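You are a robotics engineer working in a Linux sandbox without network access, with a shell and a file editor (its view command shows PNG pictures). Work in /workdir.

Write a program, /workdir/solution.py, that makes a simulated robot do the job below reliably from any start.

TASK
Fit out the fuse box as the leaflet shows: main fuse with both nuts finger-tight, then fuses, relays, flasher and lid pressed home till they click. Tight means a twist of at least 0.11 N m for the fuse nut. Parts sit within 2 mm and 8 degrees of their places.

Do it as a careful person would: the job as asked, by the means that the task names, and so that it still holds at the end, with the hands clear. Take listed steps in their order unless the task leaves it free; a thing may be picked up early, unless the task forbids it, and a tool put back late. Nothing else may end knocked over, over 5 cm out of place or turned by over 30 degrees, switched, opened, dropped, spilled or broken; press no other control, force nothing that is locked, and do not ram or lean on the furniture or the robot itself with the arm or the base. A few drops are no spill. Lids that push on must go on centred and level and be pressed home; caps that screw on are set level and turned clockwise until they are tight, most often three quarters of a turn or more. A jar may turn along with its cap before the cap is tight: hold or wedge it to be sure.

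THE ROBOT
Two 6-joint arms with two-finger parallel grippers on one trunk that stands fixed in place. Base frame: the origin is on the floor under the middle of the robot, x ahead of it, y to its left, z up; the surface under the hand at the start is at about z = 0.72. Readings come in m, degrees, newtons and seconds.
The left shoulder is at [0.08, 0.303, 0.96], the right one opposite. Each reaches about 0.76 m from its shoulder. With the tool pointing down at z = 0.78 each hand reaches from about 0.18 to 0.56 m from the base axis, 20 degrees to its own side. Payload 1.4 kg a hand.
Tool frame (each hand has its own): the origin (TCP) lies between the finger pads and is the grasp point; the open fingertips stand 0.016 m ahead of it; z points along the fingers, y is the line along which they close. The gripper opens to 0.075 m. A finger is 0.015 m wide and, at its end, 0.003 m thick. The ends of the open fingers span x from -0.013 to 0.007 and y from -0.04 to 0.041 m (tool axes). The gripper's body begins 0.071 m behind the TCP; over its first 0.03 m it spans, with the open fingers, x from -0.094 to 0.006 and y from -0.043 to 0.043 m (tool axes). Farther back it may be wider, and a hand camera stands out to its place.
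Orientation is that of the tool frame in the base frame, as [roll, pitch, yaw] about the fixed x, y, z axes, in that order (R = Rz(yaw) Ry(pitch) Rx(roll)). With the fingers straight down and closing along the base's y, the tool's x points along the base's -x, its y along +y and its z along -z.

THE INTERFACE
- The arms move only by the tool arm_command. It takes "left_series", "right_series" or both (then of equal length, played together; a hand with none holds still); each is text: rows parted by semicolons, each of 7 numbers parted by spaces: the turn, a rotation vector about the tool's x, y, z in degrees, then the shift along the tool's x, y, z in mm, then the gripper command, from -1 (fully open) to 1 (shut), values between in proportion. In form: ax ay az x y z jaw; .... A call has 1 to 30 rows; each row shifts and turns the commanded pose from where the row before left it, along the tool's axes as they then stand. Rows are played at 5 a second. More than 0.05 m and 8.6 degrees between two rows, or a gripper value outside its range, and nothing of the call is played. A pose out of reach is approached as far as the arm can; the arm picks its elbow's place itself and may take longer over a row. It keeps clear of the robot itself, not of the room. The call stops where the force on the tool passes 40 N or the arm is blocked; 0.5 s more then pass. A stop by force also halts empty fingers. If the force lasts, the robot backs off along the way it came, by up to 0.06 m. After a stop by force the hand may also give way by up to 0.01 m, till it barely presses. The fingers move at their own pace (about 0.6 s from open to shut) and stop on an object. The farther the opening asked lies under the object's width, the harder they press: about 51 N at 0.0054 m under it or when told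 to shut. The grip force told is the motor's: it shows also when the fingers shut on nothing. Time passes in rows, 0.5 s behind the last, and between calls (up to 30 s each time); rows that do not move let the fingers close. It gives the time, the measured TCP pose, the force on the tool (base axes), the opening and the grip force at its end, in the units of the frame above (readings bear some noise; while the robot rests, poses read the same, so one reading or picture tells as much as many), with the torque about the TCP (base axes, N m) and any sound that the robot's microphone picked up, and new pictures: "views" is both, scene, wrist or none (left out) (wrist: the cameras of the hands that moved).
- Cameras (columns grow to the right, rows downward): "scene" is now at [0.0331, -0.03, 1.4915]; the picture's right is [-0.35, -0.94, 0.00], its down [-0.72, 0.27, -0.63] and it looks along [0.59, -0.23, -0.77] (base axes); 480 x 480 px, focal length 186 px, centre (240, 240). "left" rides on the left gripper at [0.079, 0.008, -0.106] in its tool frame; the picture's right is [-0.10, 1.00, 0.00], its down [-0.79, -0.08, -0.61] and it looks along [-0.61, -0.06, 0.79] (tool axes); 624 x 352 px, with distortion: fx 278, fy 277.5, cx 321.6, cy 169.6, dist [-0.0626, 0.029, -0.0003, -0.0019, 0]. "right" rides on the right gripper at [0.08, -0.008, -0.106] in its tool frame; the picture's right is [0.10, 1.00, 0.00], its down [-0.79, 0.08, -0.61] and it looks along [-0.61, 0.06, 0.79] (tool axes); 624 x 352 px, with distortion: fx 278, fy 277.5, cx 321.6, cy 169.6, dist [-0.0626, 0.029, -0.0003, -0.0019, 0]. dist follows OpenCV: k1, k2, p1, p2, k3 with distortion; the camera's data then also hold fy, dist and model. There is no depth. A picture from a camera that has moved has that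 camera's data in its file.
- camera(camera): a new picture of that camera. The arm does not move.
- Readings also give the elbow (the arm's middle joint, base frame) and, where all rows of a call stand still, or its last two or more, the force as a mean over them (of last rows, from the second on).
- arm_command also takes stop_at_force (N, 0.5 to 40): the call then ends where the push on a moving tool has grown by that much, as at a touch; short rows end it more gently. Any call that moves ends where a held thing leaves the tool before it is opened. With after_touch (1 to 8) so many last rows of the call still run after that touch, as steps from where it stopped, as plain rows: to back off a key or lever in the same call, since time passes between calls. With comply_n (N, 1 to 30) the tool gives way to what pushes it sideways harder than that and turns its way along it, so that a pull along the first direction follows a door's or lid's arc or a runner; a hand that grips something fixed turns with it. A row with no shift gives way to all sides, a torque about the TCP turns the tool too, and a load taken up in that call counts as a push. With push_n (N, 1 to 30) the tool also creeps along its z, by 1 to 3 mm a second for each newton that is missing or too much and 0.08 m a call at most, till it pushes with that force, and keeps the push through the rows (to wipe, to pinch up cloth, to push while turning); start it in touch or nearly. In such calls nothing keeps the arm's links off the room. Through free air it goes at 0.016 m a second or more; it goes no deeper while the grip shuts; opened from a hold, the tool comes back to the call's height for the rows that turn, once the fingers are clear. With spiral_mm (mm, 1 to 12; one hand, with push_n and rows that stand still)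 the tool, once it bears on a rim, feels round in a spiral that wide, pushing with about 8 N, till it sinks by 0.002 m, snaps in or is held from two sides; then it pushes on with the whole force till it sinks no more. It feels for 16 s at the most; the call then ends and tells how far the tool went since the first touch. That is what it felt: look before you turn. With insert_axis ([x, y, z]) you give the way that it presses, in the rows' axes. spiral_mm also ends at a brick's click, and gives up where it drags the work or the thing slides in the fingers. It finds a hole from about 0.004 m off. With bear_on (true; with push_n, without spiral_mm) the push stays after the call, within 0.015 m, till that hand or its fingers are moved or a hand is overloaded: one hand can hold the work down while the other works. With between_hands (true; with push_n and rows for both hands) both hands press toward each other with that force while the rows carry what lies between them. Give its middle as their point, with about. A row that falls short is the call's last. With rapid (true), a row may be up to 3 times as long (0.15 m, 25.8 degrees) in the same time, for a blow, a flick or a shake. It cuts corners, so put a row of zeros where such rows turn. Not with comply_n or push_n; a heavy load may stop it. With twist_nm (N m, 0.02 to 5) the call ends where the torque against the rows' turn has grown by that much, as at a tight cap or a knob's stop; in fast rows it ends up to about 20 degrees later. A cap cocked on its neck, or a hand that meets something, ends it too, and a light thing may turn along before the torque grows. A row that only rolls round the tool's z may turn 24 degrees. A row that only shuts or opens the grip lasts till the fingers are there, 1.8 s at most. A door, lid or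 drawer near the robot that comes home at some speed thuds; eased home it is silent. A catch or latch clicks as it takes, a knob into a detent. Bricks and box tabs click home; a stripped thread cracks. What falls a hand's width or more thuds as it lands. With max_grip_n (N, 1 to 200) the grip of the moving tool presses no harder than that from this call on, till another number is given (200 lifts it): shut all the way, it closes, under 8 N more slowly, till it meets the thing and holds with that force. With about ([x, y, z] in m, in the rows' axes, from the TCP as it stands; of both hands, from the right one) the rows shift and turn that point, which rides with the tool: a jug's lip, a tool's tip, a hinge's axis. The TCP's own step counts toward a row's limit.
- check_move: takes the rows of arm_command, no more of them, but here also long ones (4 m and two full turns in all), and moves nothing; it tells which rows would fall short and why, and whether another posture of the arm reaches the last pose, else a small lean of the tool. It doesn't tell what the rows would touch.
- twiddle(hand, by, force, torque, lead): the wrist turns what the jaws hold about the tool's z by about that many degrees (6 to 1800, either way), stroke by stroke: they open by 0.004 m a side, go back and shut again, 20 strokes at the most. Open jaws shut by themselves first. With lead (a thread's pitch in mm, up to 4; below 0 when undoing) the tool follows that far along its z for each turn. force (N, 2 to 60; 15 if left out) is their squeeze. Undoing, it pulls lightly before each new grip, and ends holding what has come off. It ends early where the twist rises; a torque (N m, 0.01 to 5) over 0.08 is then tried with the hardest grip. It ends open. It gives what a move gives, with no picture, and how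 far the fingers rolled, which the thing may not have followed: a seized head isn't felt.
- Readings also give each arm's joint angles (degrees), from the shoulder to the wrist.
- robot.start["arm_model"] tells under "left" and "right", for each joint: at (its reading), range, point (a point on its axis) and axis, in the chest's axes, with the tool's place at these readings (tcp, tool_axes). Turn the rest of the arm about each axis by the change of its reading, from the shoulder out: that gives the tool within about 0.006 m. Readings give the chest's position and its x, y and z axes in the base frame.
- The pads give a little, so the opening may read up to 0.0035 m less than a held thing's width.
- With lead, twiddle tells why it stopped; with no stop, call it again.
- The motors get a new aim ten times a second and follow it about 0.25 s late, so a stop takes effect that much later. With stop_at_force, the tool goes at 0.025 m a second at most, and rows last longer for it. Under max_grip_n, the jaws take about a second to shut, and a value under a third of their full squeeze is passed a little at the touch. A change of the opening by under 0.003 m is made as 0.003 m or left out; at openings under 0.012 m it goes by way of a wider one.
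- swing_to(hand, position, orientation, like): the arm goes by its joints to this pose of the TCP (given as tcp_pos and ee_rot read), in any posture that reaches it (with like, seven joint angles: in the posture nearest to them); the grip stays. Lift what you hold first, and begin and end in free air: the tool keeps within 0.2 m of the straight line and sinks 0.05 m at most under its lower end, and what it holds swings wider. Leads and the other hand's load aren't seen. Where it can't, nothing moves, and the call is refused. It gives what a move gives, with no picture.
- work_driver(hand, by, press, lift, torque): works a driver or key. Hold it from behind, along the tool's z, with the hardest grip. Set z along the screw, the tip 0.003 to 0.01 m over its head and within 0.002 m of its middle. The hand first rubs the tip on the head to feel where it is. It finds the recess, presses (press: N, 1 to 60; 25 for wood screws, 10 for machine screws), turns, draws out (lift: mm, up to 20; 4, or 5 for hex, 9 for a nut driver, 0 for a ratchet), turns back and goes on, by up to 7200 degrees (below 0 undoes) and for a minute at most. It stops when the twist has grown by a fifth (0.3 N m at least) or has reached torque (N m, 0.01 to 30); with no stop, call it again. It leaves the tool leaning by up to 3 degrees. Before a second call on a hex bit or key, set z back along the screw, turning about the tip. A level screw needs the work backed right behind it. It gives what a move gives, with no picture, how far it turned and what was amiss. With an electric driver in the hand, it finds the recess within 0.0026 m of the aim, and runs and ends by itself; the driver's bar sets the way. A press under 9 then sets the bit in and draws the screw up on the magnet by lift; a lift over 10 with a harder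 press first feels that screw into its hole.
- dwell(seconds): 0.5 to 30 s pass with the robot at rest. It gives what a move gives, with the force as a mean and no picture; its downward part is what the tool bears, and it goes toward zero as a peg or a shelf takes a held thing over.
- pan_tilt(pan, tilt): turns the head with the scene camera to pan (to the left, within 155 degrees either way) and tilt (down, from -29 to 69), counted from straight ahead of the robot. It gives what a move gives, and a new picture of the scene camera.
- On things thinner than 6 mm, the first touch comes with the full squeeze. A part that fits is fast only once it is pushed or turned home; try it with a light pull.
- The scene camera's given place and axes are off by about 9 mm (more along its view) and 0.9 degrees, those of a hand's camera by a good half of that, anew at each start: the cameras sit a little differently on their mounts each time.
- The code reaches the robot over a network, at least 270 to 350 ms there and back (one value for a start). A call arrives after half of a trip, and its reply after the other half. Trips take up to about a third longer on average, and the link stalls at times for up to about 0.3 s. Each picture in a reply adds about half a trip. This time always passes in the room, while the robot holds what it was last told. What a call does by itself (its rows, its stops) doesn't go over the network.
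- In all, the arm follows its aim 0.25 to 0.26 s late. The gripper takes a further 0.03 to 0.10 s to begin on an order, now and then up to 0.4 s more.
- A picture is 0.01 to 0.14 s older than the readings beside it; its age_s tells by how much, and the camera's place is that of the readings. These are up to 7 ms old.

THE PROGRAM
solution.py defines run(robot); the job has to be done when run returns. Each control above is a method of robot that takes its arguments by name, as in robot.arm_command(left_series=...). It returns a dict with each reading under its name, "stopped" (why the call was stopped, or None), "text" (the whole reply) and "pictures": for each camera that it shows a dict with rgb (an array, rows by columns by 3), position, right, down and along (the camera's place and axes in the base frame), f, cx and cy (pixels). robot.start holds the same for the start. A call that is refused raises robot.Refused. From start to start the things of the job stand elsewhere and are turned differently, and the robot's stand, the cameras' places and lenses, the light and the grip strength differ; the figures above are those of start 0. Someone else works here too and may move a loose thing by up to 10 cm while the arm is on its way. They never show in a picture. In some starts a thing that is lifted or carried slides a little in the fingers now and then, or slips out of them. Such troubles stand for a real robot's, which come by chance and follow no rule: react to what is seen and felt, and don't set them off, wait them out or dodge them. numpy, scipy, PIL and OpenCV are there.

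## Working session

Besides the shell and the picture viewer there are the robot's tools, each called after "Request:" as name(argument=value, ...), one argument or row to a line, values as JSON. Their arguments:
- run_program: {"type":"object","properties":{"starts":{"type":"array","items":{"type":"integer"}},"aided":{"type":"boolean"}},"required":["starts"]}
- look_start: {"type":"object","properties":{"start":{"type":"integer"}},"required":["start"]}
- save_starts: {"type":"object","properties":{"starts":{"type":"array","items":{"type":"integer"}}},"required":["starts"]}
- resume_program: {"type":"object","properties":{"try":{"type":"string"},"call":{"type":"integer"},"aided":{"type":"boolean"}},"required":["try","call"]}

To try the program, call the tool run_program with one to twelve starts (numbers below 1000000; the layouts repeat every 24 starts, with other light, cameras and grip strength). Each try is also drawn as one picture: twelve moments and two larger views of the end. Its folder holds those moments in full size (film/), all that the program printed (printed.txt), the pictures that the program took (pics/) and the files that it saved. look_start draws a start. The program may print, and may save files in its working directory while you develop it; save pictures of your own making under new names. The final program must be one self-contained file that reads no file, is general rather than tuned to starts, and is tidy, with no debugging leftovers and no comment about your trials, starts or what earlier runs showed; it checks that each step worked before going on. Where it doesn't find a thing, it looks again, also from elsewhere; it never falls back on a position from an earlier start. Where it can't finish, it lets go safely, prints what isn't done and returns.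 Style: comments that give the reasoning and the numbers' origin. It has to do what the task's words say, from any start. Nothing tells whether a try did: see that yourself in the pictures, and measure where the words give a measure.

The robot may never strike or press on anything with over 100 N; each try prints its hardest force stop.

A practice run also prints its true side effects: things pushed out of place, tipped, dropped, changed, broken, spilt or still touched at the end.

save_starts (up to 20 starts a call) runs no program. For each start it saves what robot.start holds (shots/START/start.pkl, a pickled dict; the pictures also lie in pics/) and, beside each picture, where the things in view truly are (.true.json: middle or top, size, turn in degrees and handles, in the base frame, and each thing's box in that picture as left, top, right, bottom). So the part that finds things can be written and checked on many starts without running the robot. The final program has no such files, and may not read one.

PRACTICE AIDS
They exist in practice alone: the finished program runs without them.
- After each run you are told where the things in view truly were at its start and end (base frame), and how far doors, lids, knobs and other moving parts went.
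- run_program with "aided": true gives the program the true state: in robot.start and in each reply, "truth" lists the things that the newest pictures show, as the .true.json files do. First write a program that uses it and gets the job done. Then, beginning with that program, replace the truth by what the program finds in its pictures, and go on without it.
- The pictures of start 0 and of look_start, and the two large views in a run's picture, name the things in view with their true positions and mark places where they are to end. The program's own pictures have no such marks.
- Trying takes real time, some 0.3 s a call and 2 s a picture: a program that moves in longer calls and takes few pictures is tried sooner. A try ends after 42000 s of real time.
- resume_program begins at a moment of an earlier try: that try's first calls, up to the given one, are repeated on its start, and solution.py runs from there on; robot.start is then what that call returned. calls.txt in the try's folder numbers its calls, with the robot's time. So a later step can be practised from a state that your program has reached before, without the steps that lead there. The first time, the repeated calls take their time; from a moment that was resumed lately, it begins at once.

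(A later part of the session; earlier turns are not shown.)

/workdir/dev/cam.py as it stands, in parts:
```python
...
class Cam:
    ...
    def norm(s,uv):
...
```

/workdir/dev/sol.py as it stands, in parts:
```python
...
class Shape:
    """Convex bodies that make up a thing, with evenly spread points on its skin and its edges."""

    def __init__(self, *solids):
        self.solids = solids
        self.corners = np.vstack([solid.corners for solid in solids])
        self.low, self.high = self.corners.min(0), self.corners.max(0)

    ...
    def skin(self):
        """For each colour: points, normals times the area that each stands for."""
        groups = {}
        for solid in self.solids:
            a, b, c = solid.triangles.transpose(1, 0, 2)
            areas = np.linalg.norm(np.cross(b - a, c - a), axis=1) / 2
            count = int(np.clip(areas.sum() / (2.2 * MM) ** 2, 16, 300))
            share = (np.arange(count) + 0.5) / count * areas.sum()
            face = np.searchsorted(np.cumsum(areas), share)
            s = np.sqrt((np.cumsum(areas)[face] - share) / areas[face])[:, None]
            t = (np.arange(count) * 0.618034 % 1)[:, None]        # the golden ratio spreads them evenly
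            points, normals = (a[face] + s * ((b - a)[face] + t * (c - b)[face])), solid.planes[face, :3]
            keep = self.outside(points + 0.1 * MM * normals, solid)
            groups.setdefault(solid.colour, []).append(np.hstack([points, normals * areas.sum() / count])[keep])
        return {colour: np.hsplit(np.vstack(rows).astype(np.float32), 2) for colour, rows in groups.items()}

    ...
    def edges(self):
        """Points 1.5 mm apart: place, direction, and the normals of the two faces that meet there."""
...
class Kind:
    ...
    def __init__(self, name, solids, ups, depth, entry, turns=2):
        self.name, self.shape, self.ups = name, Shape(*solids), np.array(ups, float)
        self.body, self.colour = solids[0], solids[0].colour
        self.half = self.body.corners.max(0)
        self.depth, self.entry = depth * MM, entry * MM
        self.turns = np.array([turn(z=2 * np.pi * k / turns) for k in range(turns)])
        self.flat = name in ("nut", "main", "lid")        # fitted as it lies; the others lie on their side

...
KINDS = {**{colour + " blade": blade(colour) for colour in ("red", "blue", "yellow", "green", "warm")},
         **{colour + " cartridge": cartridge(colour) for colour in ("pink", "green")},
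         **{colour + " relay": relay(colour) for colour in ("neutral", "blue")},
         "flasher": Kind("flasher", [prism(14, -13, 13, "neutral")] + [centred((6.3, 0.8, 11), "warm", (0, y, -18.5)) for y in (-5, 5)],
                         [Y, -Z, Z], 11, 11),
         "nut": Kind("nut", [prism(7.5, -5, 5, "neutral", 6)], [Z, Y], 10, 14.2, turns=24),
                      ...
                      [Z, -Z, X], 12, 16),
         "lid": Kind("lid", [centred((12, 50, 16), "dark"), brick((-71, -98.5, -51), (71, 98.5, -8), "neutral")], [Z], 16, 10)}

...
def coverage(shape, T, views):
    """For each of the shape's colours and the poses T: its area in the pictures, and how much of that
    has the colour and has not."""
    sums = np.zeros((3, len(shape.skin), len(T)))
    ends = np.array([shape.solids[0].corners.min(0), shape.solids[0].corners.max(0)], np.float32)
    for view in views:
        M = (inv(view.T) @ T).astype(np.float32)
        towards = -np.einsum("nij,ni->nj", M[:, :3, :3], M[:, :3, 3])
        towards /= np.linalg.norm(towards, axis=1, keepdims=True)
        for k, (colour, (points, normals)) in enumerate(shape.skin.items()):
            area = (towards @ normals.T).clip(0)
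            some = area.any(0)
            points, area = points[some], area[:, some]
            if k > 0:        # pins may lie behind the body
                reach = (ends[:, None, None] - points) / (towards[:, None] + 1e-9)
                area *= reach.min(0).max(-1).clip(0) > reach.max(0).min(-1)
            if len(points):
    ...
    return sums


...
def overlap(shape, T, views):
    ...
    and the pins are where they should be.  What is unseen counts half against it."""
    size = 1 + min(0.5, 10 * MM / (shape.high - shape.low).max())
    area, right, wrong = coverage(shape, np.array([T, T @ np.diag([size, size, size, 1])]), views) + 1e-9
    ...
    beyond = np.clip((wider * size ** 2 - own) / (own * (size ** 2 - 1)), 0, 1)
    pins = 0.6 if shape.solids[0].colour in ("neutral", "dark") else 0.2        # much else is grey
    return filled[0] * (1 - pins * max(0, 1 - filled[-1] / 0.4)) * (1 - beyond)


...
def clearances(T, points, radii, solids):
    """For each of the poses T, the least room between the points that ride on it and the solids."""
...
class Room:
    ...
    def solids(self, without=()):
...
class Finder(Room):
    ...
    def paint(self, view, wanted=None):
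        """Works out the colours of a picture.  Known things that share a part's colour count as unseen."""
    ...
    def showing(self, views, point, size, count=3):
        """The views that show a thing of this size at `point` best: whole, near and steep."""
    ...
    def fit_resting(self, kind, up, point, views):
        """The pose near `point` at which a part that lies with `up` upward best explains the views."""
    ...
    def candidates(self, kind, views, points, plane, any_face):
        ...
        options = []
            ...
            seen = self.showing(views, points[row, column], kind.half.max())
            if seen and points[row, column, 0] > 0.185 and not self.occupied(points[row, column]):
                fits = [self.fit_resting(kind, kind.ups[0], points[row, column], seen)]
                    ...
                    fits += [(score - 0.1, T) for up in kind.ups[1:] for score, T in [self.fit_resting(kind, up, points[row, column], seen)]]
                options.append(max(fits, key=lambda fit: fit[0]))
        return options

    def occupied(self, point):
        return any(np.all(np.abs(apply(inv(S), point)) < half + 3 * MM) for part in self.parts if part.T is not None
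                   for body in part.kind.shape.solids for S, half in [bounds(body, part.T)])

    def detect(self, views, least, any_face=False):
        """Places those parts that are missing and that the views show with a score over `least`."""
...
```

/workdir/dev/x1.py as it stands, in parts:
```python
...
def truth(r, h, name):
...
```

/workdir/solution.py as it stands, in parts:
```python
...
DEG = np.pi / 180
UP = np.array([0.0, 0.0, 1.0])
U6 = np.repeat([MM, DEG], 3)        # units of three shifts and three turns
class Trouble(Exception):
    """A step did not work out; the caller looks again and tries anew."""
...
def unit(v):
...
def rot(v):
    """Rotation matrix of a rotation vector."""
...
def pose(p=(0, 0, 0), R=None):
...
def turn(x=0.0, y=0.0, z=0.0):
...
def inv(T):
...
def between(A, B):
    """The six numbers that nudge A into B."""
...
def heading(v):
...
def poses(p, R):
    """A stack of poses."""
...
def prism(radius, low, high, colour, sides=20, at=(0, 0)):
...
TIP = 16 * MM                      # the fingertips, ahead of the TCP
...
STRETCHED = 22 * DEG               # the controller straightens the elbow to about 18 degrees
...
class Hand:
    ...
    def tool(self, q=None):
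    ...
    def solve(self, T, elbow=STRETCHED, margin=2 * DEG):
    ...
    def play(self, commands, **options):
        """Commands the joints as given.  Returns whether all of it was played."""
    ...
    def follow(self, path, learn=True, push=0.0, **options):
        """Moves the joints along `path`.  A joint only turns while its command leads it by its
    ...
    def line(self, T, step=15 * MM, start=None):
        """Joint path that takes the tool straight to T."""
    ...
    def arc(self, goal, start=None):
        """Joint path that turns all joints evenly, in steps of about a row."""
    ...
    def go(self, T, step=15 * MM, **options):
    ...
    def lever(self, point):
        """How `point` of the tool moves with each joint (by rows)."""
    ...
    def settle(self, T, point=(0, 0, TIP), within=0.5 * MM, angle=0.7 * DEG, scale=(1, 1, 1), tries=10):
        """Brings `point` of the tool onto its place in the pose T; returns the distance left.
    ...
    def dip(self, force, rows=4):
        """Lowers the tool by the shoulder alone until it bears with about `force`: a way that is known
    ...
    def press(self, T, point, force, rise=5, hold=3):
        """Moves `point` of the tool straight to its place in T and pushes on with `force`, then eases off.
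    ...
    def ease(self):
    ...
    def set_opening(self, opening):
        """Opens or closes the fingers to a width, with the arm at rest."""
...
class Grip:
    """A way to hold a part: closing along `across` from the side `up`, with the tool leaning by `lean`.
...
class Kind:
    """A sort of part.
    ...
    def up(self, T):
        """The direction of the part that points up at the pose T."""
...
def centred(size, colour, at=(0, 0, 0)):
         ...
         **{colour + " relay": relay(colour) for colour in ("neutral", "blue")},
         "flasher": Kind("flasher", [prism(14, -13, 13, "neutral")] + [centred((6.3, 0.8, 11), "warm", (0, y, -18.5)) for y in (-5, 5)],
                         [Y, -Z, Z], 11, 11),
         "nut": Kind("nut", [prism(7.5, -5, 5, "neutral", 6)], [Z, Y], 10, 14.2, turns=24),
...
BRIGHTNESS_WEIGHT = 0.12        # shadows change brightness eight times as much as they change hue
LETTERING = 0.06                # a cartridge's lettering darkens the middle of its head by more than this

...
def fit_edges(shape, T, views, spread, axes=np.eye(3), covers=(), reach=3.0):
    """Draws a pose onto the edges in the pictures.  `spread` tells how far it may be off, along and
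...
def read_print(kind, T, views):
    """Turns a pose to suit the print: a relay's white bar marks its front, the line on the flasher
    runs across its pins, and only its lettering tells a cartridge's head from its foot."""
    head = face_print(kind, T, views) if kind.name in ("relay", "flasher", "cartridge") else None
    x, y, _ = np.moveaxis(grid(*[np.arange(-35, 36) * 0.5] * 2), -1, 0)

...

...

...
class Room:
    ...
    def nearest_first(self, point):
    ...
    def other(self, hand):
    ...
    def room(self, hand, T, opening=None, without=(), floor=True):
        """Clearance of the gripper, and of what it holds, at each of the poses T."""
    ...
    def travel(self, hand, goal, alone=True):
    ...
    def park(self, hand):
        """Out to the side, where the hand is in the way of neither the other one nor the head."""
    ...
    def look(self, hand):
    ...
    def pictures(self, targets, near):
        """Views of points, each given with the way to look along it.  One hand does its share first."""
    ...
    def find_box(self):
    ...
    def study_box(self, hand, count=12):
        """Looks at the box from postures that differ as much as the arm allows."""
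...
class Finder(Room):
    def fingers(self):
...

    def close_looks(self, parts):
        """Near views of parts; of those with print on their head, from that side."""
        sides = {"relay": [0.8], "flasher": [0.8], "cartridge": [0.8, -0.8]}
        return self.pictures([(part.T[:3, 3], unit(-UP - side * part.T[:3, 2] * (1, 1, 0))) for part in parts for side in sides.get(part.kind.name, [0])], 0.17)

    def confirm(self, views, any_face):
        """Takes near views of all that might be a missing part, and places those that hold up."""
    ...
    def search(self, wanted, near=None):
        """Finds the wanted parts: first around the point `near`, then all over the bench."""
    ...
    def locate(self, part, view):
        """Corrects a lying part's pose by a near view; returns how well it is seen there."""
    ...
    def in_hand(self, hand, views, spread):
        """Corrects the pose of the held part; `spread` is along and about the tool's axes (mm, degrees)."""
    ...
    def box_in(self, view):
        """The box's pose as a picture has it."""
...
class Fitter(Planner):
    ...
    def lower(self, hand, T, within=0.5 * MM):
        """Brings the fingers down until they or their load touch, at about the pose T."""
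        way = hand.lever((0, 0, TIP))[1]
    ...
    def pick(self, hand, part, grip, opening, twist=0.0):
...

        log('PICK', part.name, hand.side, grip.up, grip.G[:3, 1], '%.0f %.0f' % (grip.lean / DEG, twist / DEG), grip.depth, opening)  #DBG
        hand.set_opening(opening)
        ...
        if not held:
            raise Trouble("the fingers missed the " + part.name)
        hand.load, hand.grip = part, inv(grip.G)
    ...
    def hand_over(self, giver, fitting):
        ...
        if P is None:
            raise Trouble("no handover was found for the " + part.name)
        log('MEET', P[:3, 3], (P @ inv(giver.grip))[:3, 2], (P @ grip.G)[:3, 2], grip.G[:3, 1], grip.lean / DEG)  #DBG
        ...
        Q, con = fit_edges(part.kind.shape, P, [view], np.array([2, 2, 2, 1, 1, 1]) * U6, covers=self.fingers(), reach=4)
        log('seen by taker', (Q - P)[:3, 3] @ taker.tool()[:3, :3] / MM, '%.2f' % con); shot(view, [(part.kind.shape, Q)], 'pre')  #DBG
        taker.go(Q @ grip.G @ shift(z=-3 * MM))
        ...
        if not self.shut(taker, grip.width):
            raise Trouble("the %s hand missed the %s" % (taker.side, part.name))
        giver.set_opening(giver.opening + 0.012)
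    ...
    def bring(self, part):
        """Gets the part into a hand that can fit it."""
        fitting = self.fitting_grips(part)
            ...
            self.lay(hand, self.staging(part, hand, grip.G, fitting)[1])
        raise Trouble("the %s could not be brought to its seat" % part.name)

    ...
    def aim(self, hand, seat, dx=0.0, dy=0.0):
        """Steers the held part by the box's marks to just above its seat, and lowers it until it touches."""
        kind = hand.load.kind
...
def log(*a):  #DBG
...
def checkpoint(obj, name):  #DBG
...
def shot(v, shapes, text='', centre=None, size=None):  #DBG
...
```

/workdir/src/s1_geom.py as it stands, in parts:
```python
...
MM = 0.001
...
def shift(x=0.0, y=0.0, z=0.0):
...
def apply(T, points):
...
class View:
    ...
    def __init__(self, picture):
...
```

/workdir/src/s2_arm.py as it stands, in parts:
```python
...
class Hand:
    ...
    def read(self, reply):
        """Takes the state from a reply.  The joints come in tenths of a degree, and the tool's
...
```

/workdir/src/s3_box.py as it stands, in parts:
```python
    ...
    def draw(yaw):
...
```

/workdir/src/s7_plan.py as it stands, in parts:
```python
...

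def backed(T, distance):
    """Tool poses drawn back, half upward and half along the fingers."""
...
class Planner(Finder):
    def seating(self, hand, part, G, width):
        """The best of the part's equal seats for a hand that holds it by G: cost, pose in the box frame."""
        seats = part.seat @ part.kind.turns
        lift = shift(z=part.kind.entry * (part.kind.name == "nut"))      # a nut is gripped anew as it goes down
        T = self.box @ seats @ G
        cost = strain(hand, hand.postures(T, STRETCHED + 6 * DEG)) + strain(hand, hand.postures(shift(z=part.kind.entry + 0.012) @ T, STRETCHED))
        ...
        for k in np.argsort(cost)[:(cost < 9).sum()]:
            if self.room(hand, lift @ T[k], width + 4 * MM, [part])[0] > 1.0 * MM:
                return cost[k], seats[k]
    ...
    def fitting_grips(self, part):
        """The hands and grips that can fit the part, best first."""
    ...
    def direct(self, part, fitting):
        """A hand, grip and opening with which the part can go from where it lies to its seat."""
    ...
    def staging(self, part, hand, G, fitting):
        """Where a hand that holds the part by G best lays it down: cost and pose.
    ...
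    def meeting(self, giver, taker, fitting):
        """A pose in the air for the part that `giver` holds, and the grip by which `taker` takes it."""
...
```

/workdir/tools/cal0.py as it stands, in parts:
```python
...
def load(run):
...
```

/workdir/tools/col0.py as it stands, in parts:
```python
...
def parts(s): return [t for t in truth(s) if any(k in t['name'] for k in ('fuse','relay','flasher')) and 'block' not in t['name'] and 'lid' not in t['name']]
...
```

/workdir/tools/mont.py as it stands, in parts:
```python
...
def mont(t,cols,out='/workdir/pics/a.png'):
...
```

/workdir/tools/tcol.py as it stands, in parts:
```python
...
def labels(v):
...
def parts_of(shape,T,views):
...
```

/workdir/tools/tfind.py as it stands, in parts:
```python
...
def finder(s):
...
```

```bash
cd /workdir; cat > tools/sub.py <<'E'
def sub(f,*pairs):
    f=f if '/' in f else __import__('glob').glob('/workdir/src/'+f+'_*')[0]
    s=open(f).read()
    for a,b in zip(pairs[::2],pairs[1::2]):
        assert a in s,(f,a); s=s.replace(a,b)
    open(f,'w').write(s)
def cut(f,a,b,new):
    "replace from a up to (not including) b; b=None: to the end"
    f=f if '/' in f else __import__('glob').glob('/workdir/src/'+f+'_*')[0]
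    s=open(f).read();i=s.index(a);j=len(s) if b is None else s.index(b,i+1);open(f,'w').write(s[:i]+new+s[j:])
E
cat > tools/ed <<'E'
#!/bin/bash
# python from stdin with sub()/cut(), then build
cd /workdir; (echo "import sys;sys.path.insert(0,'tools');from sub import *"; cat) | python3 - && tools/build "$@"
E
chmod +x tools/ed
tools/ed <<'E'
sub('s3k','(71, 98.5, -8), "neutral")]','(71, 98.5, -8), None)]',"self.name, self.shape, self.ups = name, Shape(*solids), np.array(ups, float)",'self.name, self.shape, self.ups = name, Shape(*solids, shiny=name in ("flasher", "nut")), np.array(ups, float)')
sub('s1h','''    def __init__(self, *solids):
        self.solids = solids''','''    def __init__(self, *solids, shiny=False):
        self.solids, self.shiny = solids, shiny''','''        for solid in self.solids:
            a, b, c =''','''        for solid in [solid for solid in self.solids if solid.colour]:
            a, b, c =''')
sub('s4v','''            some = area.any(0)
''','''            if shape.shiny and k == 0:        # polished faces mirror the bench unless they face up
                area *= (T[:, 2, :3] @ normals.T / np.linalg.norm(normals, axis=1)).clip(0.2) ** 2
            some = area.any(0)
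''',"size = 1 + min(0.5, 10 * MM / (shape.high - shape.low).max())","size = 1 + min(0.5, 10 * MM / np.ptp(np.vstack([points for points, _ in shape.skin.values()]), axis=0).max())",
'in ("neutral", "dark") else 0.2','== "neutral" else 0.2')
sub('s6','''                options.append(max(fits, key=lambda fit: fit[0]))
        return options
''','''                options.append(max(fits, key=lambda fit: fit[0]))
        return [(score, T) for score, T in options if self.possible(kind, T)]

    def possible(self, kind, T):
        """Whether a part can lie there: on the bench, which begins at x = 0.17, and not inside a fixture."""
        points = kind.shape.edges[0].astype(np.float32)
        return T[0, 3] > 0.18 and clearances(T[None], points, 0 * points[:, 0], self.solids(self.parts))[0] > -9 * MM
''',"and points[row, column, 0] > 0.185 and","and points[row, column, 0] > 0.17 and")
E
export OMP_NUM_THREADS=1; python3 tools/tfind.py 3 7 9 10 11 14 16 18 19 20 23 | cut -c1-250;  V=1 python3 tools/tfind.py 3 9 10 11 16 18| grep -E "^##|neutral flasher|dark" | awk '{ if ($1!="cand") printf "%s; ",$2; else if ($4>0.15) printf "%s %s %s%s; ", $3,$4,$5,$6; if ($1=="##") print "" }'
```

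```text
## 3 1.2 4.8 leaf [196.  -4.] -0.5
MISSING left nut MISSING right nut MISSING flasher
## 7 1.1 4.7 leaf [242. -38.] 0.5
MISSING left nut MISSING right nut pump relay 0.27 pump relay 8; MISSING flasher
## 9 1.1 4.8 leaf [246. -38.] -0.5
MISSING left nut MISSING right nut fan relay 0.81 fan relay 5; MISSING flasher
## 10 1.1 4.9 leaf [246.  90.] 3.0
MISSING left nut MISSING right nut horn relay 0.72 flasher unit 6; pump relay 0.26 pump relay 2; MISSING flasher 10 A fuse of slot 4 0.46 ten amp fuse 8; 20 A fuse of slot 8 0.58 twenty amp fuse 1;
## 11 1.1 4.8 leaf [234.  66.] 4.0
MISSING left nut MISSING right nut horn relay 0.84 horn relay 18; flasher 0.25 flasher unit 1; 30 A fuse of slot 5 0.59 thirty amp fuse 1; 5 A fuse of slot 7 0.28 five amp fuse 10; 20 A fuse of slot 8 0.59  193;
## 14 1.1 4.8 leaf [244. -58.] -4.5
main fuse 0.54 main fuse 2; MISSING left nut MISSING right nut pump relay 0.54 pump relay 4; MISSING flasher MISSING 10 A fuse of slot 4
## 16 1.0 4.3 leaf [256.  36.] -0.5
MISSING left nut MISSING right nut MISSING flasher 30 A fuse of slot 5 0.67 thirty amp fuse 6; 5 A fuse of slot 7 0.82 five amp fuse 6; 20 A fuse of slot 8 0.54 twenty amp fuse 1;
## 18 1.0 4.3 leaf [250.  96.] -2.5
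MISSING left nut MISSING right nut pump relay 0.58 pump relay 4; MISSING flasher 5 A fuse of slot 7 0.39 flasher unit 14; 20 A fuse of slot 8 0.51 twenty amp fuse 2; lid 0.55  75;
## 19 1.0 4.3 leaf [182.  90.] 2.0
MISSING left nut MISSING right nut pump relay 0.53 pump relay 2; flasher 0.55 flasher unit 1;
## 20 1.1 5.1 leaf [238. -30.] -1.0
MISSING left nut MISSING right nut flasher 0.43 flasher unit 3; MISSING lid
## 23 1.2 5.0 leaf [232.  24.] 2.5
left nut 0.25  193; MISSING right nut MISSING flasher 10 A fuse of slot 4 0.56 ten amp fuse 5;
lid 0.89 [30.2; lid 0.18 [-195.17-20.09; 3; 
lid 0.93 [66.85; lid 0.38 [68.478.57; lid 0.32 [-317.44-353.07; flasher 0.16 [-158.46105.37; 9; 
lid 0.64 [202.67; lid 0.20 [-11.42; lid 0.20 [-324.02285.75; lid 0.18 [-311.9-66.54; 10; 
lid 0.68 [-133.01302.47; lid 0.66 [-133.11301.97; lid 0.54 [-11.8981.78; lid 0.52 [-323.68-256.25; lid 0.51 [100.54535.22; lid 0.30 [-164.3191.71; flasher 0.25 [-206.18-228.24; 11; 
lid 0.64 [109.02305.08; lid 0.52 [-21.83; 16; 
lid 0.55 [-56.42; flasher 0.18 [-184.54-13.6; 18; 
```

```bash
cd /workdir; tools/ed <<'E'
sub('s4v','''            if shape.shiny and k == 0:        # polished faces mirror the bench unless they face up
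                area *= (T[:, 2, :3] @ normals.T / np.linalg.norm(normals, axis=1)).clip(0.2) ** 2
''','')
sub('s3k',', shiny=name in ("flasher", "nut"))',')')
sub('s1h','''    def __init__(self, *solids, shiny=False):
        self.solids, self.shiny = solids, shiny''','''    def __init__(self, *solids):
        self.solids = solids''')
cut('s6','    def possible','    def occupied','''    def possible(self, kind, T):
        """Whether a part can lie there: on the bench, which begins at x = 0.17.  Black things may pass
        for the lid's handle, but then the lid would be inside a fixture."""
        points = apply(shift(z=6 * MM) @ T, kind.shape.edges[0]).astype(np.float32)
        return T[0, 3] > 0.18 and (kind.name != "lid" or clearances(np.eye(4)[None], points, 0 * points[:, 0], self.solids(self.parts))[0] > -5 * MM)

''')
E
cat > /tmp/t.py <<'E'
import sys;sys.path[:0]=['/workdir/dev','/workdir/tools']
from tcol import *
t=[]
for s in '3 7 9 10 11 14 16 18 19 20 23'.split():
    r,V=finder(s); r.leaflet=pickle.load(open('/workdir/dev/found%s.pkl'%s,'rb'))[0]
    for v in V: r.paint(v)
    for name,k in (('flasher',KINDS['flasher']),('fuse box lid',KINDS['lid'])):
      for th in truth(int(s)):
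        if th['name'].startswith(name):
            c=np.array(th['centre'])+(0,0,.02*(k.name=='lid'));vs=r.showing(V,c,k.half.max())
            if not vs: continue
            sc,T=r.fit_resting(k,k.ups[0],c,vs);print(s,k.name,'%.2f'%sc,parts_of(k.shape,T,vs),(T[:3,3]-c)/MM,r.possible(k,T))
            v=vs[0];size=(2.2 if k.name!='lid' else 1.3)*278*(k.shape.high-k.shape.low).max()/np.linalg.norm(v.centre-c)
            t+=[cv2.resize(draw(u,[(k.shape,T)],c,size,130/size,s),(130,130)) for u in (v,labels(v))]
mont(t,12)
E
OMP_NUM_THREADS=1 python3 /tmp/t.py
```

```text
3 flasher 0.55 0.58 0.64 b0.05 n1 [ 7.37  5.11 -0.01] True
7 flasher 0.47 0.47 0.42 b-0.04 n3 [ 0.23 -7.66 -0.04] True
9 flasher 0.22 0.50 0.03 b-0.04 n3 [-4.95  0.64 -0.01] True
10 flasher 0.52 0.52 0.65 b-0.13 n3 [-0.19 -8.74 -0.1 ] True
11 flasher 0.39 0.39 0.80 b-0.15 n2 [ 6.3   1.89 -0.05] True
14 flasher 0.59 0.59 0.57 b-0.24 n3 [6.36 4.12 0.  ] True
16 flasher 0.28 0.69 0.00 b-0.14 n1 [ 1.64  2.56 -0.04] True
18 flasher 0.46 0.46 0.77 b-0.07 n3 [-7.43  0.1  -0.11] True
19 flasher 0.61 0.61 0.77 b-0.37 n1 [ 3.71  2.58 -0.02] True
20 flasher 0.57 0.63 0.65 b0.10 n3 [ 6.61 -6.63  0.01] True
23 flasher 0.66 0.66 0.74 b-0.16 n2 [-5.92  4.99  0.01] True
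```

```bash
cd /workdir; tools/ed <<'E'
sub('s3k','''Kind("flasher", [prism(14, -13, 13, "neutral")] + [centred((6.3, 0.8, 11), "warm", (0, y, -18.5)) for y in (-5, 5)],
                         [Y, -Z, Z], 11, 11),''','''Kind("flasher", [prism(14, -13, 13, "neutral"), prism(14.05, -13.05, -10, None)]
                         + [centred((6.3, 0.8, 11), "warm", (0, y, -18.5)) for y in (-5, 5)], [Y, -Z, Z], 11, 11),''')
cut('s6','    def close_looks','    def confirm','''    def close_looks(self, parts):
        """Near views of parts; of those with print on their head, from both ends."""
        return self.pictures([(part.T[:3, 3], unit(-UP + side * part.T[:3, 2] * (1, 1, 0))) for part in parts
                              for side in ((0.8, -0.8) if part.kind.name in PRINTED else (0,))], 0.17)

''')
sub('s4v','if kind.name in ("relay", "flasher", "cartridge") else None','if kind.name in PRINTED else None','LETTERING = 0.06 ','PRINTED = ("relay", "flasher", "cartridge")        # parts whose pose is read from their print\nLETTERING = 0.06 ')
sub('s7','''        lift = shift(z=part.kind.entry * (part.kind.name == "nut"))      # a nut is gripped anew as it goes down
''','''        lift = shift(z=THREAD * (part.kind.name == "nut"))      # a nut is gripped anew as it goes down
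''',"width + 4 * MM, [part])[0] > 1.0 * MM","width + RELEASE, [part])[0] > 0.5 * MM",
'''def backed(T, distance):''','''RELEASE = 5 * MM        # the fingers open by this much to let go of a fitted part
THREAD = 7.5 * MM       # a nut that rests on its stud is this far above its seat: six turns of an M8 thread
PITCH = 1.25 * MM


def backed(T, distance):''')
open('src/s7_plan.py','a').write('''
    def stroke(self, hand, part, height):
        """The longest clockwise stroke of a nut at `height` above its seat: tool poses 5 degrees apart.

        The main fuse's body stands 12 mm from the stud, so that a finger can pass it only above its top.
        The open fingers need room only where they come down and where they let go.
        """
        turns = poses((0, 0, height), Rotation.from_rotvec(np.outer(np.arange(0, -540, -5) * DEG, Z)).as_matrix())
        best = 0, None
        for lean, depth in itertools.product((0, 10, -10, 20, -20, 30, 40), (5.5 * MM, 4 * MM)):
            T = self.box @ part.seat @ turns @ Grip(part.kind, Z, Y, lean * DEG, depth).G
            fine = ~np.isnan(hand.postures(T, STRETCHED + 6 * DEG)[:, 0] + hand.postures(shift(z=NUT_LIFT) @ T, STRETCHED)[:, 0])
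            ends = fine.copy()
            if fine.any():
                ends[fine], fine[fine] = [self.room(hand, T[fine], opening, [part]) > 0.3 * MM for opening in (NUT_OPENING, 13 * MM)]
            for a, b in np.flatnonzero(np.diff(np.r_[0, fine, 0])).reshape(-1, 2):
                free = a + np.flatnonzero(ends[a:b])
                if len(free):
                    span = min(free[-1] - free[0], 50)
                    value = ((span + 3) // 12 * 12 + 0.2 * span) * (1 - abs(lean) / 150) * (depth / (5.5 * MM)) ** 0.7
                    if value > best[0]:        # each grip turns the nut to the nearest flat: only whole sixths of a turn count
                        length = min(span, (span + 3) // 12 * 12) or span
                        first = free[np.abs(free - (free[0] + free[-1] - length) / 2).argmin()]
                        best = value, T[first:free[np.abs(free - first - length).argmin()] + 1]
        return best[1]
''')
sub('s7','PITCH = 1.25 * MM\n','PITCH = 1.25 * MM\nNUT_OPENING = 19 * MM   # 2 mm a side beyond its corners\nNUT_LIFT = 10 * MM      # the fingers turn back this much higher\n')
E
cat > src/s8_work.py <<'E'


# ---------------------------------------------------------------- handling

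class Handler(Planner):
    def shut(self, hand, width):
        """Closes the fingers; tells whether they hold something of this width.  The pads give by up to 3.5 mm."""
        hand.jaw = 1.0
        hand.play([hand.command] * 3)
        log('shut', hand.side, hand.opening, '%.4f' % width)  #DBG
        return width - 3.5 * MM < hand.opening < width + 2 * MM

    def holding(self, hand):
        return hand.load is not None and hand.opening > np.ptp(hand.load.kind.body.corners, axis=0).min() - 3.5 * MM

    def lower(self, hand, T, within=0.5 * MM):
        """Brings the fingers down until they or their load touch, at about the pose T."""
        way = hand.lever((0, 0, TIP))[1]
        hand.settle(pose(way / way[2] * 2 * MM) @ T, within=within, scale=(1, 1, 0.5))
        hand.dip(2.0)

    def withdraw(self, hand, distance=0.04):
        """Straight up at first, to get clear of the neighbours; a stretched arm has to draw in as well."""
        start = hand.tool()
        for rise in (0.4 * distance, 0.15 * distance, 0.0):
            corner, end = shift(z=rise) @ start, backed(shift(z=rise) @ start, distance - rise)
            if not np.isnan(hand.postures(np.array([corner, end]), STRETCHED - 3 * DEG, 1.5 * DEG)).any():
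                return hand.follow(hand.line(corner) + hand.line(end, start=hand.solve(corner, STRETCHED - 4 * DEG, DEG)))
        hand.follow(hand.arc(hand.q + np.array([0, -6, 6, 0, 0, 0]) * DEG))        # the shoulder up, the elbow in

    def pick(self, hand, part, grip, opening, twist=0.0):
        def goal():
            return part.T @ pose(R=rot(grip.up * twist)) @ grip.G

        log('PICK', part.name, hand.side, grip.up, grip.G[:3, 1], '%.0f %.0f' % (grip.lean / DEG, twist / DEG), '%.4f %.4f' % (grip.depth, opening))  #DBG
        hand.set_opening(opening)
        planned = goal()
        self.travel(hand, hand.solve(backed(planned, 0.035)))
        if self.locate(part, self.look(hand)) < 0.25 and not part.doubted:
            part.doubted = True        # if it is found here again, it was only glare
            raise Trouble("the %s is not where it was" % part.name)
        if part.kind.name == "flasher":        # it may have rolled, which does not matter to the grip
            grip = Grip(part.kind, part.kind.up(part.T), *grip.like(part.kind.up(part.T), inv(part.T) @ planned))
        if (np.abs(between(planned, goal())) > np.array([15, 15, 15, 30, 30, 30]) * U6).any():
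            raise Trouble("the %s lies otherwise than it seemed" % part.name)
        hand.go(backed(goal(), 8 * MM))
        hand.settle(backed(goal(), 8 * MM), within=1.5 * MM)
        self.locate(part, self.look(hand), read=False)
        if grip.touch:
            self.lower(hand, goal())
        else:
            hand.settle(goal(), scale=(1, 1, 0.7))
        if not self.shut(hand, grip.width):
            hand.set_opening(opening)
            raise Trouble("the fingers missed the " + part.name)
        grasp = inv(hand.tool()) @ part.T @ pose(R=rot(grip.up * twist))
        hand.load, hand.grip, part.doubted = part, inv(grip.G), False
        hand.grip[0, 3] = grasp[0, 3]
        if not grip.touch:
            hand.grip[2, 3] = grasp[2, 3]
        self.withdraw(hand)
        self.in_hand(hand, [self.look(hand)], [1.5, 0.3, 0.6, 1, 2, 1])

    def lay(self, hand, P):
        part, T = hand.load, P @ inv(hand.grip)
        log('LAY', part.name, P[:3, 3], part.kind.up(P))  #DBG
        self.travel(hand, hand.solve(shift(z=0.03) @ T))
        hand.go(shift(z=4 * MM) @ T)
        self.lower(hand, T, 1.2 * MM)
        part.T = pose((hand.tool() @ hand.grip - P)[:3, 3] * (1, 1, 0)) @ P
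        hand.set_opening(hand.opening + 0.012)
        hand.load = None
        self.withdraw(hand)

    def hand_over(self, giver, fitting):
        taker, part = self.other(giver), giver.load
        P, grip = self.meeting(giver, taker, fitting)
        if P is None:
            raise Trouble("no handover was found for the " + part.name)
        log('MEET', P[:3, 3], (P @ inv(giver.grip))[:3, 2], (P @ grip.G)[:3, 2], grip.G[:3, 1], '%.0f' % (grip.lean / DEG))  #DBG
        self.travel(giver, giver.solve(P @ inv(giver.grip)))
        self.in_hand(giver, [self.look(giver)], [1.5, 0.3, 0.6, 1, 2, 1])
        taker.set_opening(grip.width + 0.01)
        P = giver.tool() @ giver.grip
        self.travel(taker, taker.solve(P @ grip.G @ shift(z=-0.05)), alone=False)
        taker.go(P @ grip.G @ shift(z=-0.02))
        taker.settle(P @ grip.G @ shift(z=-0.02), within=1.5 * MM)
        view = self.look(taker)
        Q, _ = fit_edges(part.kind.shape, P, [view], np.array([2, 2, 2, 1, 1, 1]) * U6, covers=self.fingers(), reach=4)
        Q = read_print(part.kind, Q, [view])
        log('seen by taker', (Q - P)[:3, 3] @ taker.tool()[:3, :3] / MM, between(P, Q)[3:] / DEG, '%.2f' % _); shot(view, [(part.kind.shape, Q)], 'pre')  #DBG
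        if np.linalg.norm(between(P, Q)[3:]) > 30 * DEG:
            giver.grip = inv(giver.tool()) @ Q
            raise Trouble("the %s is held the wrong way round" % part.name)
        taker.go(Q @ grip.G @ shift(z=-3 * MM))
        taker.settle(Q @ grip.G)
        if not self.shut(taker, grip.width):
            taker.set_opening(grip.width + 0.01)
            raise Trouble("the %s hand missed the %s" % (taker.side, part.name))
        giver.set_opening(giver.opening + 0.012)
        taker.play([taker.command])
        taker.load, taker.grip, giver.load = part, inv(grip.G), None
        taker.grip[[0, 2], 3] = (inv(taker.tool()) @ Q)[[0, 2], 3]
        giver.go(giver.tool() @ shift(z=-0.025))
        giver.set_opening(0.06)
        self.in_hand(taker, [self.look(taker), giver.view()], [1.5, 0.3, 1.5, 1, 3, 1])
        giver.go(giver.tool() @ shift(z=-0.025))

    def bring(self, part):
        """Gets the part into a hand that can fit it."""
        fitting = self.fitting_grips(part)
        if not fitting:
            raise Trouble("no grip can fit the " + part.name)
        for _ in range(4):
            way = self.direct(part, fitting)
            if way is not None:
                hand, grip, opening = way
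                self.pick(hand, part, grip, opening)
                if grip.up[2] > 0.5:
                    return hand
                self.hand_over(hand, fitting)
                return self.other(hand)
            options, fetches = [], self.fetches(part)
            for hand in self.hands:
                for cost, _, grip, twist, opening in [option for option in fetches if option[1] is hand][:4]:
                    options.append((cost + self.staging(part, hand, grip.G, fitting)[0], hand, grip, opening, twist))
            if not options:
                raise Trouble("no grip can lift the " + part.name)
            _, hand, grip, opening, twist = min(options, key=lambda option: option[0])
            self.pick(hand, part, grip, opening, twist)
            self.put_down(hand, fitting)
        raise Trouble("the %s could not be brought to its seat" % part.name)

    def put_down(self, hand, fitting):
        P = self.staging(hand.load, hand, inv(hand.grip), fitting)[1]
        if P is None:
            raise Trouble("there is no place for the " + hand.load.name)
        self.lay(hand, P)
E
cat > src/s9_fit.py <<'E'


# ---------------------------------------------------------------- fitting

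# Where a part does not go in, it is tried this far (mm) from where it seems to belong.  The slots take
# a part from about 1 mm off along x, and 1.7 mm along y.
PROBES = [(0, 0), (0, 0), (1.3, 0), (-1.3, 0), (0, 1.5), (0, -1.5), (2.6, 0), (-2.6, 0)]
FORCES = (12.0, 22.0, 32.0)        # push fits go home at 5 to 25 N
NUT_GRIP = 30.0                    # with this squeeze the fingers slip over a nut's corners at 0.2 N m or more


class Fitter(Handler):
    def height(self, hand, seat):
        """How far the held part is above its seat, by the box's marks."""
        view = self.look(hand)
        P = inv(self.box_in(view) @ seat) @ view.tool @ hand.grip
        log('at', between(np.eye(4), P) / U6, hand.force, hand.heard); shot(view, [(hand.load.kind.shape, view.tool @ hand.grip)], 'at')  #DBG
        return P[2, 3]

    def aim(self, hand, seat, point):
        """Steers the held part by the box's marks to just above its seat, and lowers it until it touches."""
        way = hand.lever(point)[1]
        above = shift(z=hand.load.kind.entry) @ seat @ inv(hand.grip)
        hand.go(shift(z=4 * MM) @ self.box @ above, learn=False)
        hand.settle(lambda view: pose(way / way[2] * 2 * MM) @ self.box_in(view) @ above, point, scale=(1, 1, 0.5))
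        hand.dip(3.0)

    def clicked(self, hand):
        return "snap" in hand.heard or "click" in hand.heard

    def push_in(self, hand, seat, point):
        """Presses the held part down for as long as it gives way; returns its height above the seat."""
        kind, height = hand.load.kind, self.height(hand, seat)
        rest = THREAD * (kind.name == "nut")
        for force in (3.0, 3.0, 5.0) if kind.name in ("main", "nut") else (5.0, *FORCES):
            hand.press(shift(z=-np.clip(height - rest, 0, 8 * MM)) @ hand.tool(), point, -force * UP)
            log('pressed', force, hand.force)  #DBG
            hand.ease()
            if not self.holding(hand):
                raise Trouble("the %s slipped from the fingers" % hand.load.name)
            height = self.height(hand, seat)
            if self.clicked(hand) or (kind.name in ("main", "nut") and height < rest + 1.5 * MM):
                break
        return height

    def insert(self, hand, part):
        """Takes the held part to its seat and presses it home, or sets a nut on its stud."""
        kind, seat = part.kind, self.seating(hand, part, inv(hand.grip), hand.opening)[1]
        if seat is None:
            raise Trouble("the %s is badly held" % part.name)
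        self.travel(hand, hand.solve(shift(z=kind.entry + 0.012) @ self.box @ seat @ inv(hand.grip)))
        self.in_hand(hand, [self.look(hand)], [1.0, 0.3, 0.6, 1, 2, 1])
        checkpoint(self, 'above ' + part.name)  #DBG
        rest, hand.heard = THREAD * (kind.name == "nut"), ""
        for attempt, (dx, dy) in enumerate(PROBES):
            point = apply(hand.grip, (0, 0, kind.shape.low[2]))
            self.aim(hand, shift(dx * MM, dy * MM) @ seat, point)
            height = self.push_in(hand, seat, point)
            if self.clicked(hand) or height < rest + 0.4 * (kind.entry - rest):
                break
            # It stands on the box, which tells its height.  One camera cannot tell how far along its line
            # of sight the part is, so that is where the error lies.
            ray = hand.grip[:3, 3] - hand.eye[:3, 3]
            hand.grip[:3, 3] += ray * np.clip(kind.entry - height, -4 * MM, 4 * MM) / (hand.tool()[2, :3] @ ray)
            log('ray', hand.grip[:3, 3] / MM)  #DBG
        else:
            raise Trouble("the %s did not go in" % part.name)
        hand.set_opening(hand.opening + RELEASE)
        hand.load, part.T, part.fitted = None, self.box @ shift(z=rest) @ seat, True
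        self.withdraw(hand, 0.03)
        shot(hand.view(), [(kind.shape, part.T)], 'done')  #DBG

    def turn_nut(self, hand, path, step):
        """Grips the nut at the first pose and turns it to the last, `step` poses at a time.  Tells whether
        it held still, so that its corners began to prise the fingers open."""
        hand.settle(shift(z=0.6 * NUT_LIFT) @ path[0], within=1.5 * MM)
        hand.settle(lambda view: self.box_in(view) @ inv(self.box) @ path[0], within=0.9 * MM)
        path = hand.tool() @ inv(path[0]) @ path if False else path
        hand.jaw = 1.0
        hand.play([hand.command] * 4, max_grip_n=NUT_GRIP)
        if not 10.5 * MM < hand.opening < 15.5 * MM:
            raise Trouble("the fingers missed the nut")
        least = hand.opening
        for k in range(1, len(path), step):
            postures = [hand.solve(T) for T in path[k:k + step]]
            hand.follow(postures, learn=False, push=2.0)
            least, lag = min(least, hand.opening), postures[-1][5] - hand.q[5]
            log('  turn', k * 5, '%.4f' % hand.opening, '%.2f' % (lag / DEG), hand.force, hand.heard)  #DBG
            if hand.opening > least + 0.6 * MM and lag > 0.7 * DEG:
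                return True
        return False

    def screw(self, hand, part):
        """Runs a nut down its stud, stroke by stroke, until it has twice in a row withstood the fingers."""
        turned, held = 0.0, 0
        while held < 2:
            if turned > 11 * 2 * np.pi:
                raise Trouble("the %s does not tighten" % part.name)
            height = max(0.0, THREAD - PITCH * turned / (2 * np.pi))
            path = self.stroke(hand, part, height)
            if path is None:
                raise Trouble("the %s cannot be turned" % part.name)
            log('stroke %.0f' % (turned / DEG), len(path) * 5 - 5, hand.solve(path[0]) / DEG, hand.solve(path[-1]) / DEG)  #DBG
            part.T = self.box @ shift(z=height) @ part.seat
            hand.set_opening(NUT_OPENING)
            self.turn_back(hand, shift(z=NUT_LIFT) @ path[0])
            stuck = self.turn_nut(hand, path, 3 if height < 1.5 * MM else 12)
            held = held + 1 if stuck else 0
            turned += 0 if stuck else max(1, round((len(path) - 1) / 12)) * 60 * DEG
        hand.set_opening(NUT_OPENING)
        hand.play([hand.command], max_grip_n=200)
        part.T = self.box @ part.seat
        self.withdraw(hand, 0.03)

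    def turn_back(self, hand, T):
        """Lifts the fingertips to their place in T and turns the tool about them."""
        tip = apply(T, (0, 0, TIP))
        start, end = hand.solve(pose(tip - apply(hand.tool(), (0, 0, TIP))) @ hand.tool()), hand.solve(T)
        hand.follow([hand.solve(pose(tip, hand.tool(q)[:3, :3]) @ shift(z=-TIP)) for q in [start] + hand.arc(end, start)])

    def recover(self, part):
        """After a mishap: hands clear, the part back on the bench, and a new look for it."""
        for hand in sorted(self.hands, key=lambda hand: hand.load is not None):
            if hand.load is not None and not self.holding(hand):
                part.T, hand.load = hand.tool() @ hand.grip, None
            if self.room(hand, hand.tool())[0] < 0.02 or np.linalg.norm(hand.tool()[:3, 3] - self.other(hand).tool()[:3, 3]) < 0.08:
                self.withdraw(hand)
        for hand in self.hands:
            if hand.load is not None:
                part.T = hand.tool() @ hand.grip
                self.put_down(hand, self.fitting_grips(part))
        if not part.fitted:
            near, part.T = None if part.T is None else part.T[:3, 3], None
            self.search([part], near)

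    def fit(self, part):
        for attempt in range(6):
            try:
                if attempt:
                    self.recover(part)
                if part.T is None:
                    raise Trouble("the %s was not found" % part.name)
                if not part.fitted:
                    hand = self.bring(part)
                    self.insert(hand, part)
                if part.kind.name == "nut":
                    self.screw(hand, part)
                return True
            except Trouble as trouble:
                print(trouble)
                log('TROUBLE', trouble)  #DBG
        return False

    def prepare(self):
        for hand in self.hands:
            self.park(hand)
        self.find_box()
        for hand in self.nearest_first(self.box[:3, 3]):
            self.study_box(hand)
        checkpoint(self, 'calibrated')  #DBG
        self.search(self.parts)
        checkpoint(self, 'found')  #DBG
E
tools/ed <<'E'
sub('s9',"        path = hand.tool() @ inv(path[0]) @ path if False else path\n","")
sub('s3k',"        self.fitted = False\n","        self.fitted = self.doubted = False\n","self.up, self.lean, self.depth = up, lean, depth","self.up, self.lean, self.depth, self.out = up, lean, depth, out")
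sub('s8',"""            grip = Grip(part.kind, part.kind.up(part.T), *grip.like(part.kind.up(part.T), inv(part.T) @ planned))
""","""            roll = turn(z=heading(part.kind.up(part.T)) - heading(grip.up)) if abs(grip.up[2]) < 0.5 else np.eye(4)
            grip = Grip(part.kind, roll[:3, :3] @ grip.up, roll[:3, :3] @ grip.G[:3, 1], grip.lean, grip.depth, grip.out)
""")
sub('s6',"def locate(self, part, view):","def locate(self, part, view, read=True):","part.T = read_print(part.kind, T, [view])","part.T = read_print(part.kind, T, [view]) if read else T")
E
cat > dev/e12.py <<'E'

def run(robot):
    s = int(_os.getcwd().split('start')[-1]); r = Fitter(robot); r.prepare()
    for k in {0: [3, 5, 8], 1: [4, 6, 17], 2: [8, 7, 9], 3: [17, 0, 1]}[s % 4]:
        p = r.parts[k]; ok = r.fit(p); log('RESULT', p.name, ok); checkpoint(r, 'done ' + p.name)
        if not ok: break
        if k == 17: break
E
tools/build dev/e12.py; python3 -c "
import ast;ast.parse(open('/workdir/solution.py').read())"; OMP_NUM_THREADS=1 python3 tools/tfind.py 3 9 | cut -c1-250; python3 tools/truth.py
```

```text
## 3 1.3 5.6 leaf [196.  -4.] -0.5
flasher 0.48 flasher unit 1;
## 9 1.2 5.3 leaf [246. -38.] -0.5
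right nut 0.57 fuse nut 1; fan relay 0.81 fan relay 5; MISSING flasher
0 14 min 0.27 ten 0.632; horn relay 0.685; fan relay 0.639; lid 0.658;
1 16 min 0.32 thirty 0.638; fifteen 0.689;
2 16 min 0.18
3 16 min 0.21
4 16 min 0.23
5 16 min 0.20 pump relay 0.639;
6 16 min 0.24 ten 0.659;
7 16 min 0.23
8 16 min 0.23
9 16 min 0.25 ten 0.642; five 0.685;
10 16 min 0.22 horn relay 0.639;
11 16 min 0.33 thirty 0.674; fifteen 0.662;
12 16 min 0.28 fan relay 0.703; pump relay 0.719; cartridge fuse 0.696;
13 16 min 0.15
14 16 min 0.22
15 16 min 0.23
16 16 min 0.16 fifteen 0.674;
17 16 min 0.21
18 16 min 0.28 ten 0.644; fifteen 0.630; twenty 0.700; ten 0.721; cartridge fuse 0.692;
19 16 min 0.24 fuse nut 0.687;
20 16 min 0.21 twenty 0.651;
21 16 min 0.21 fuse nut 0.632;
22 16 min 0.20
23 16 min 0.22 ten 0.634; cartridge fuse 0.667;
```

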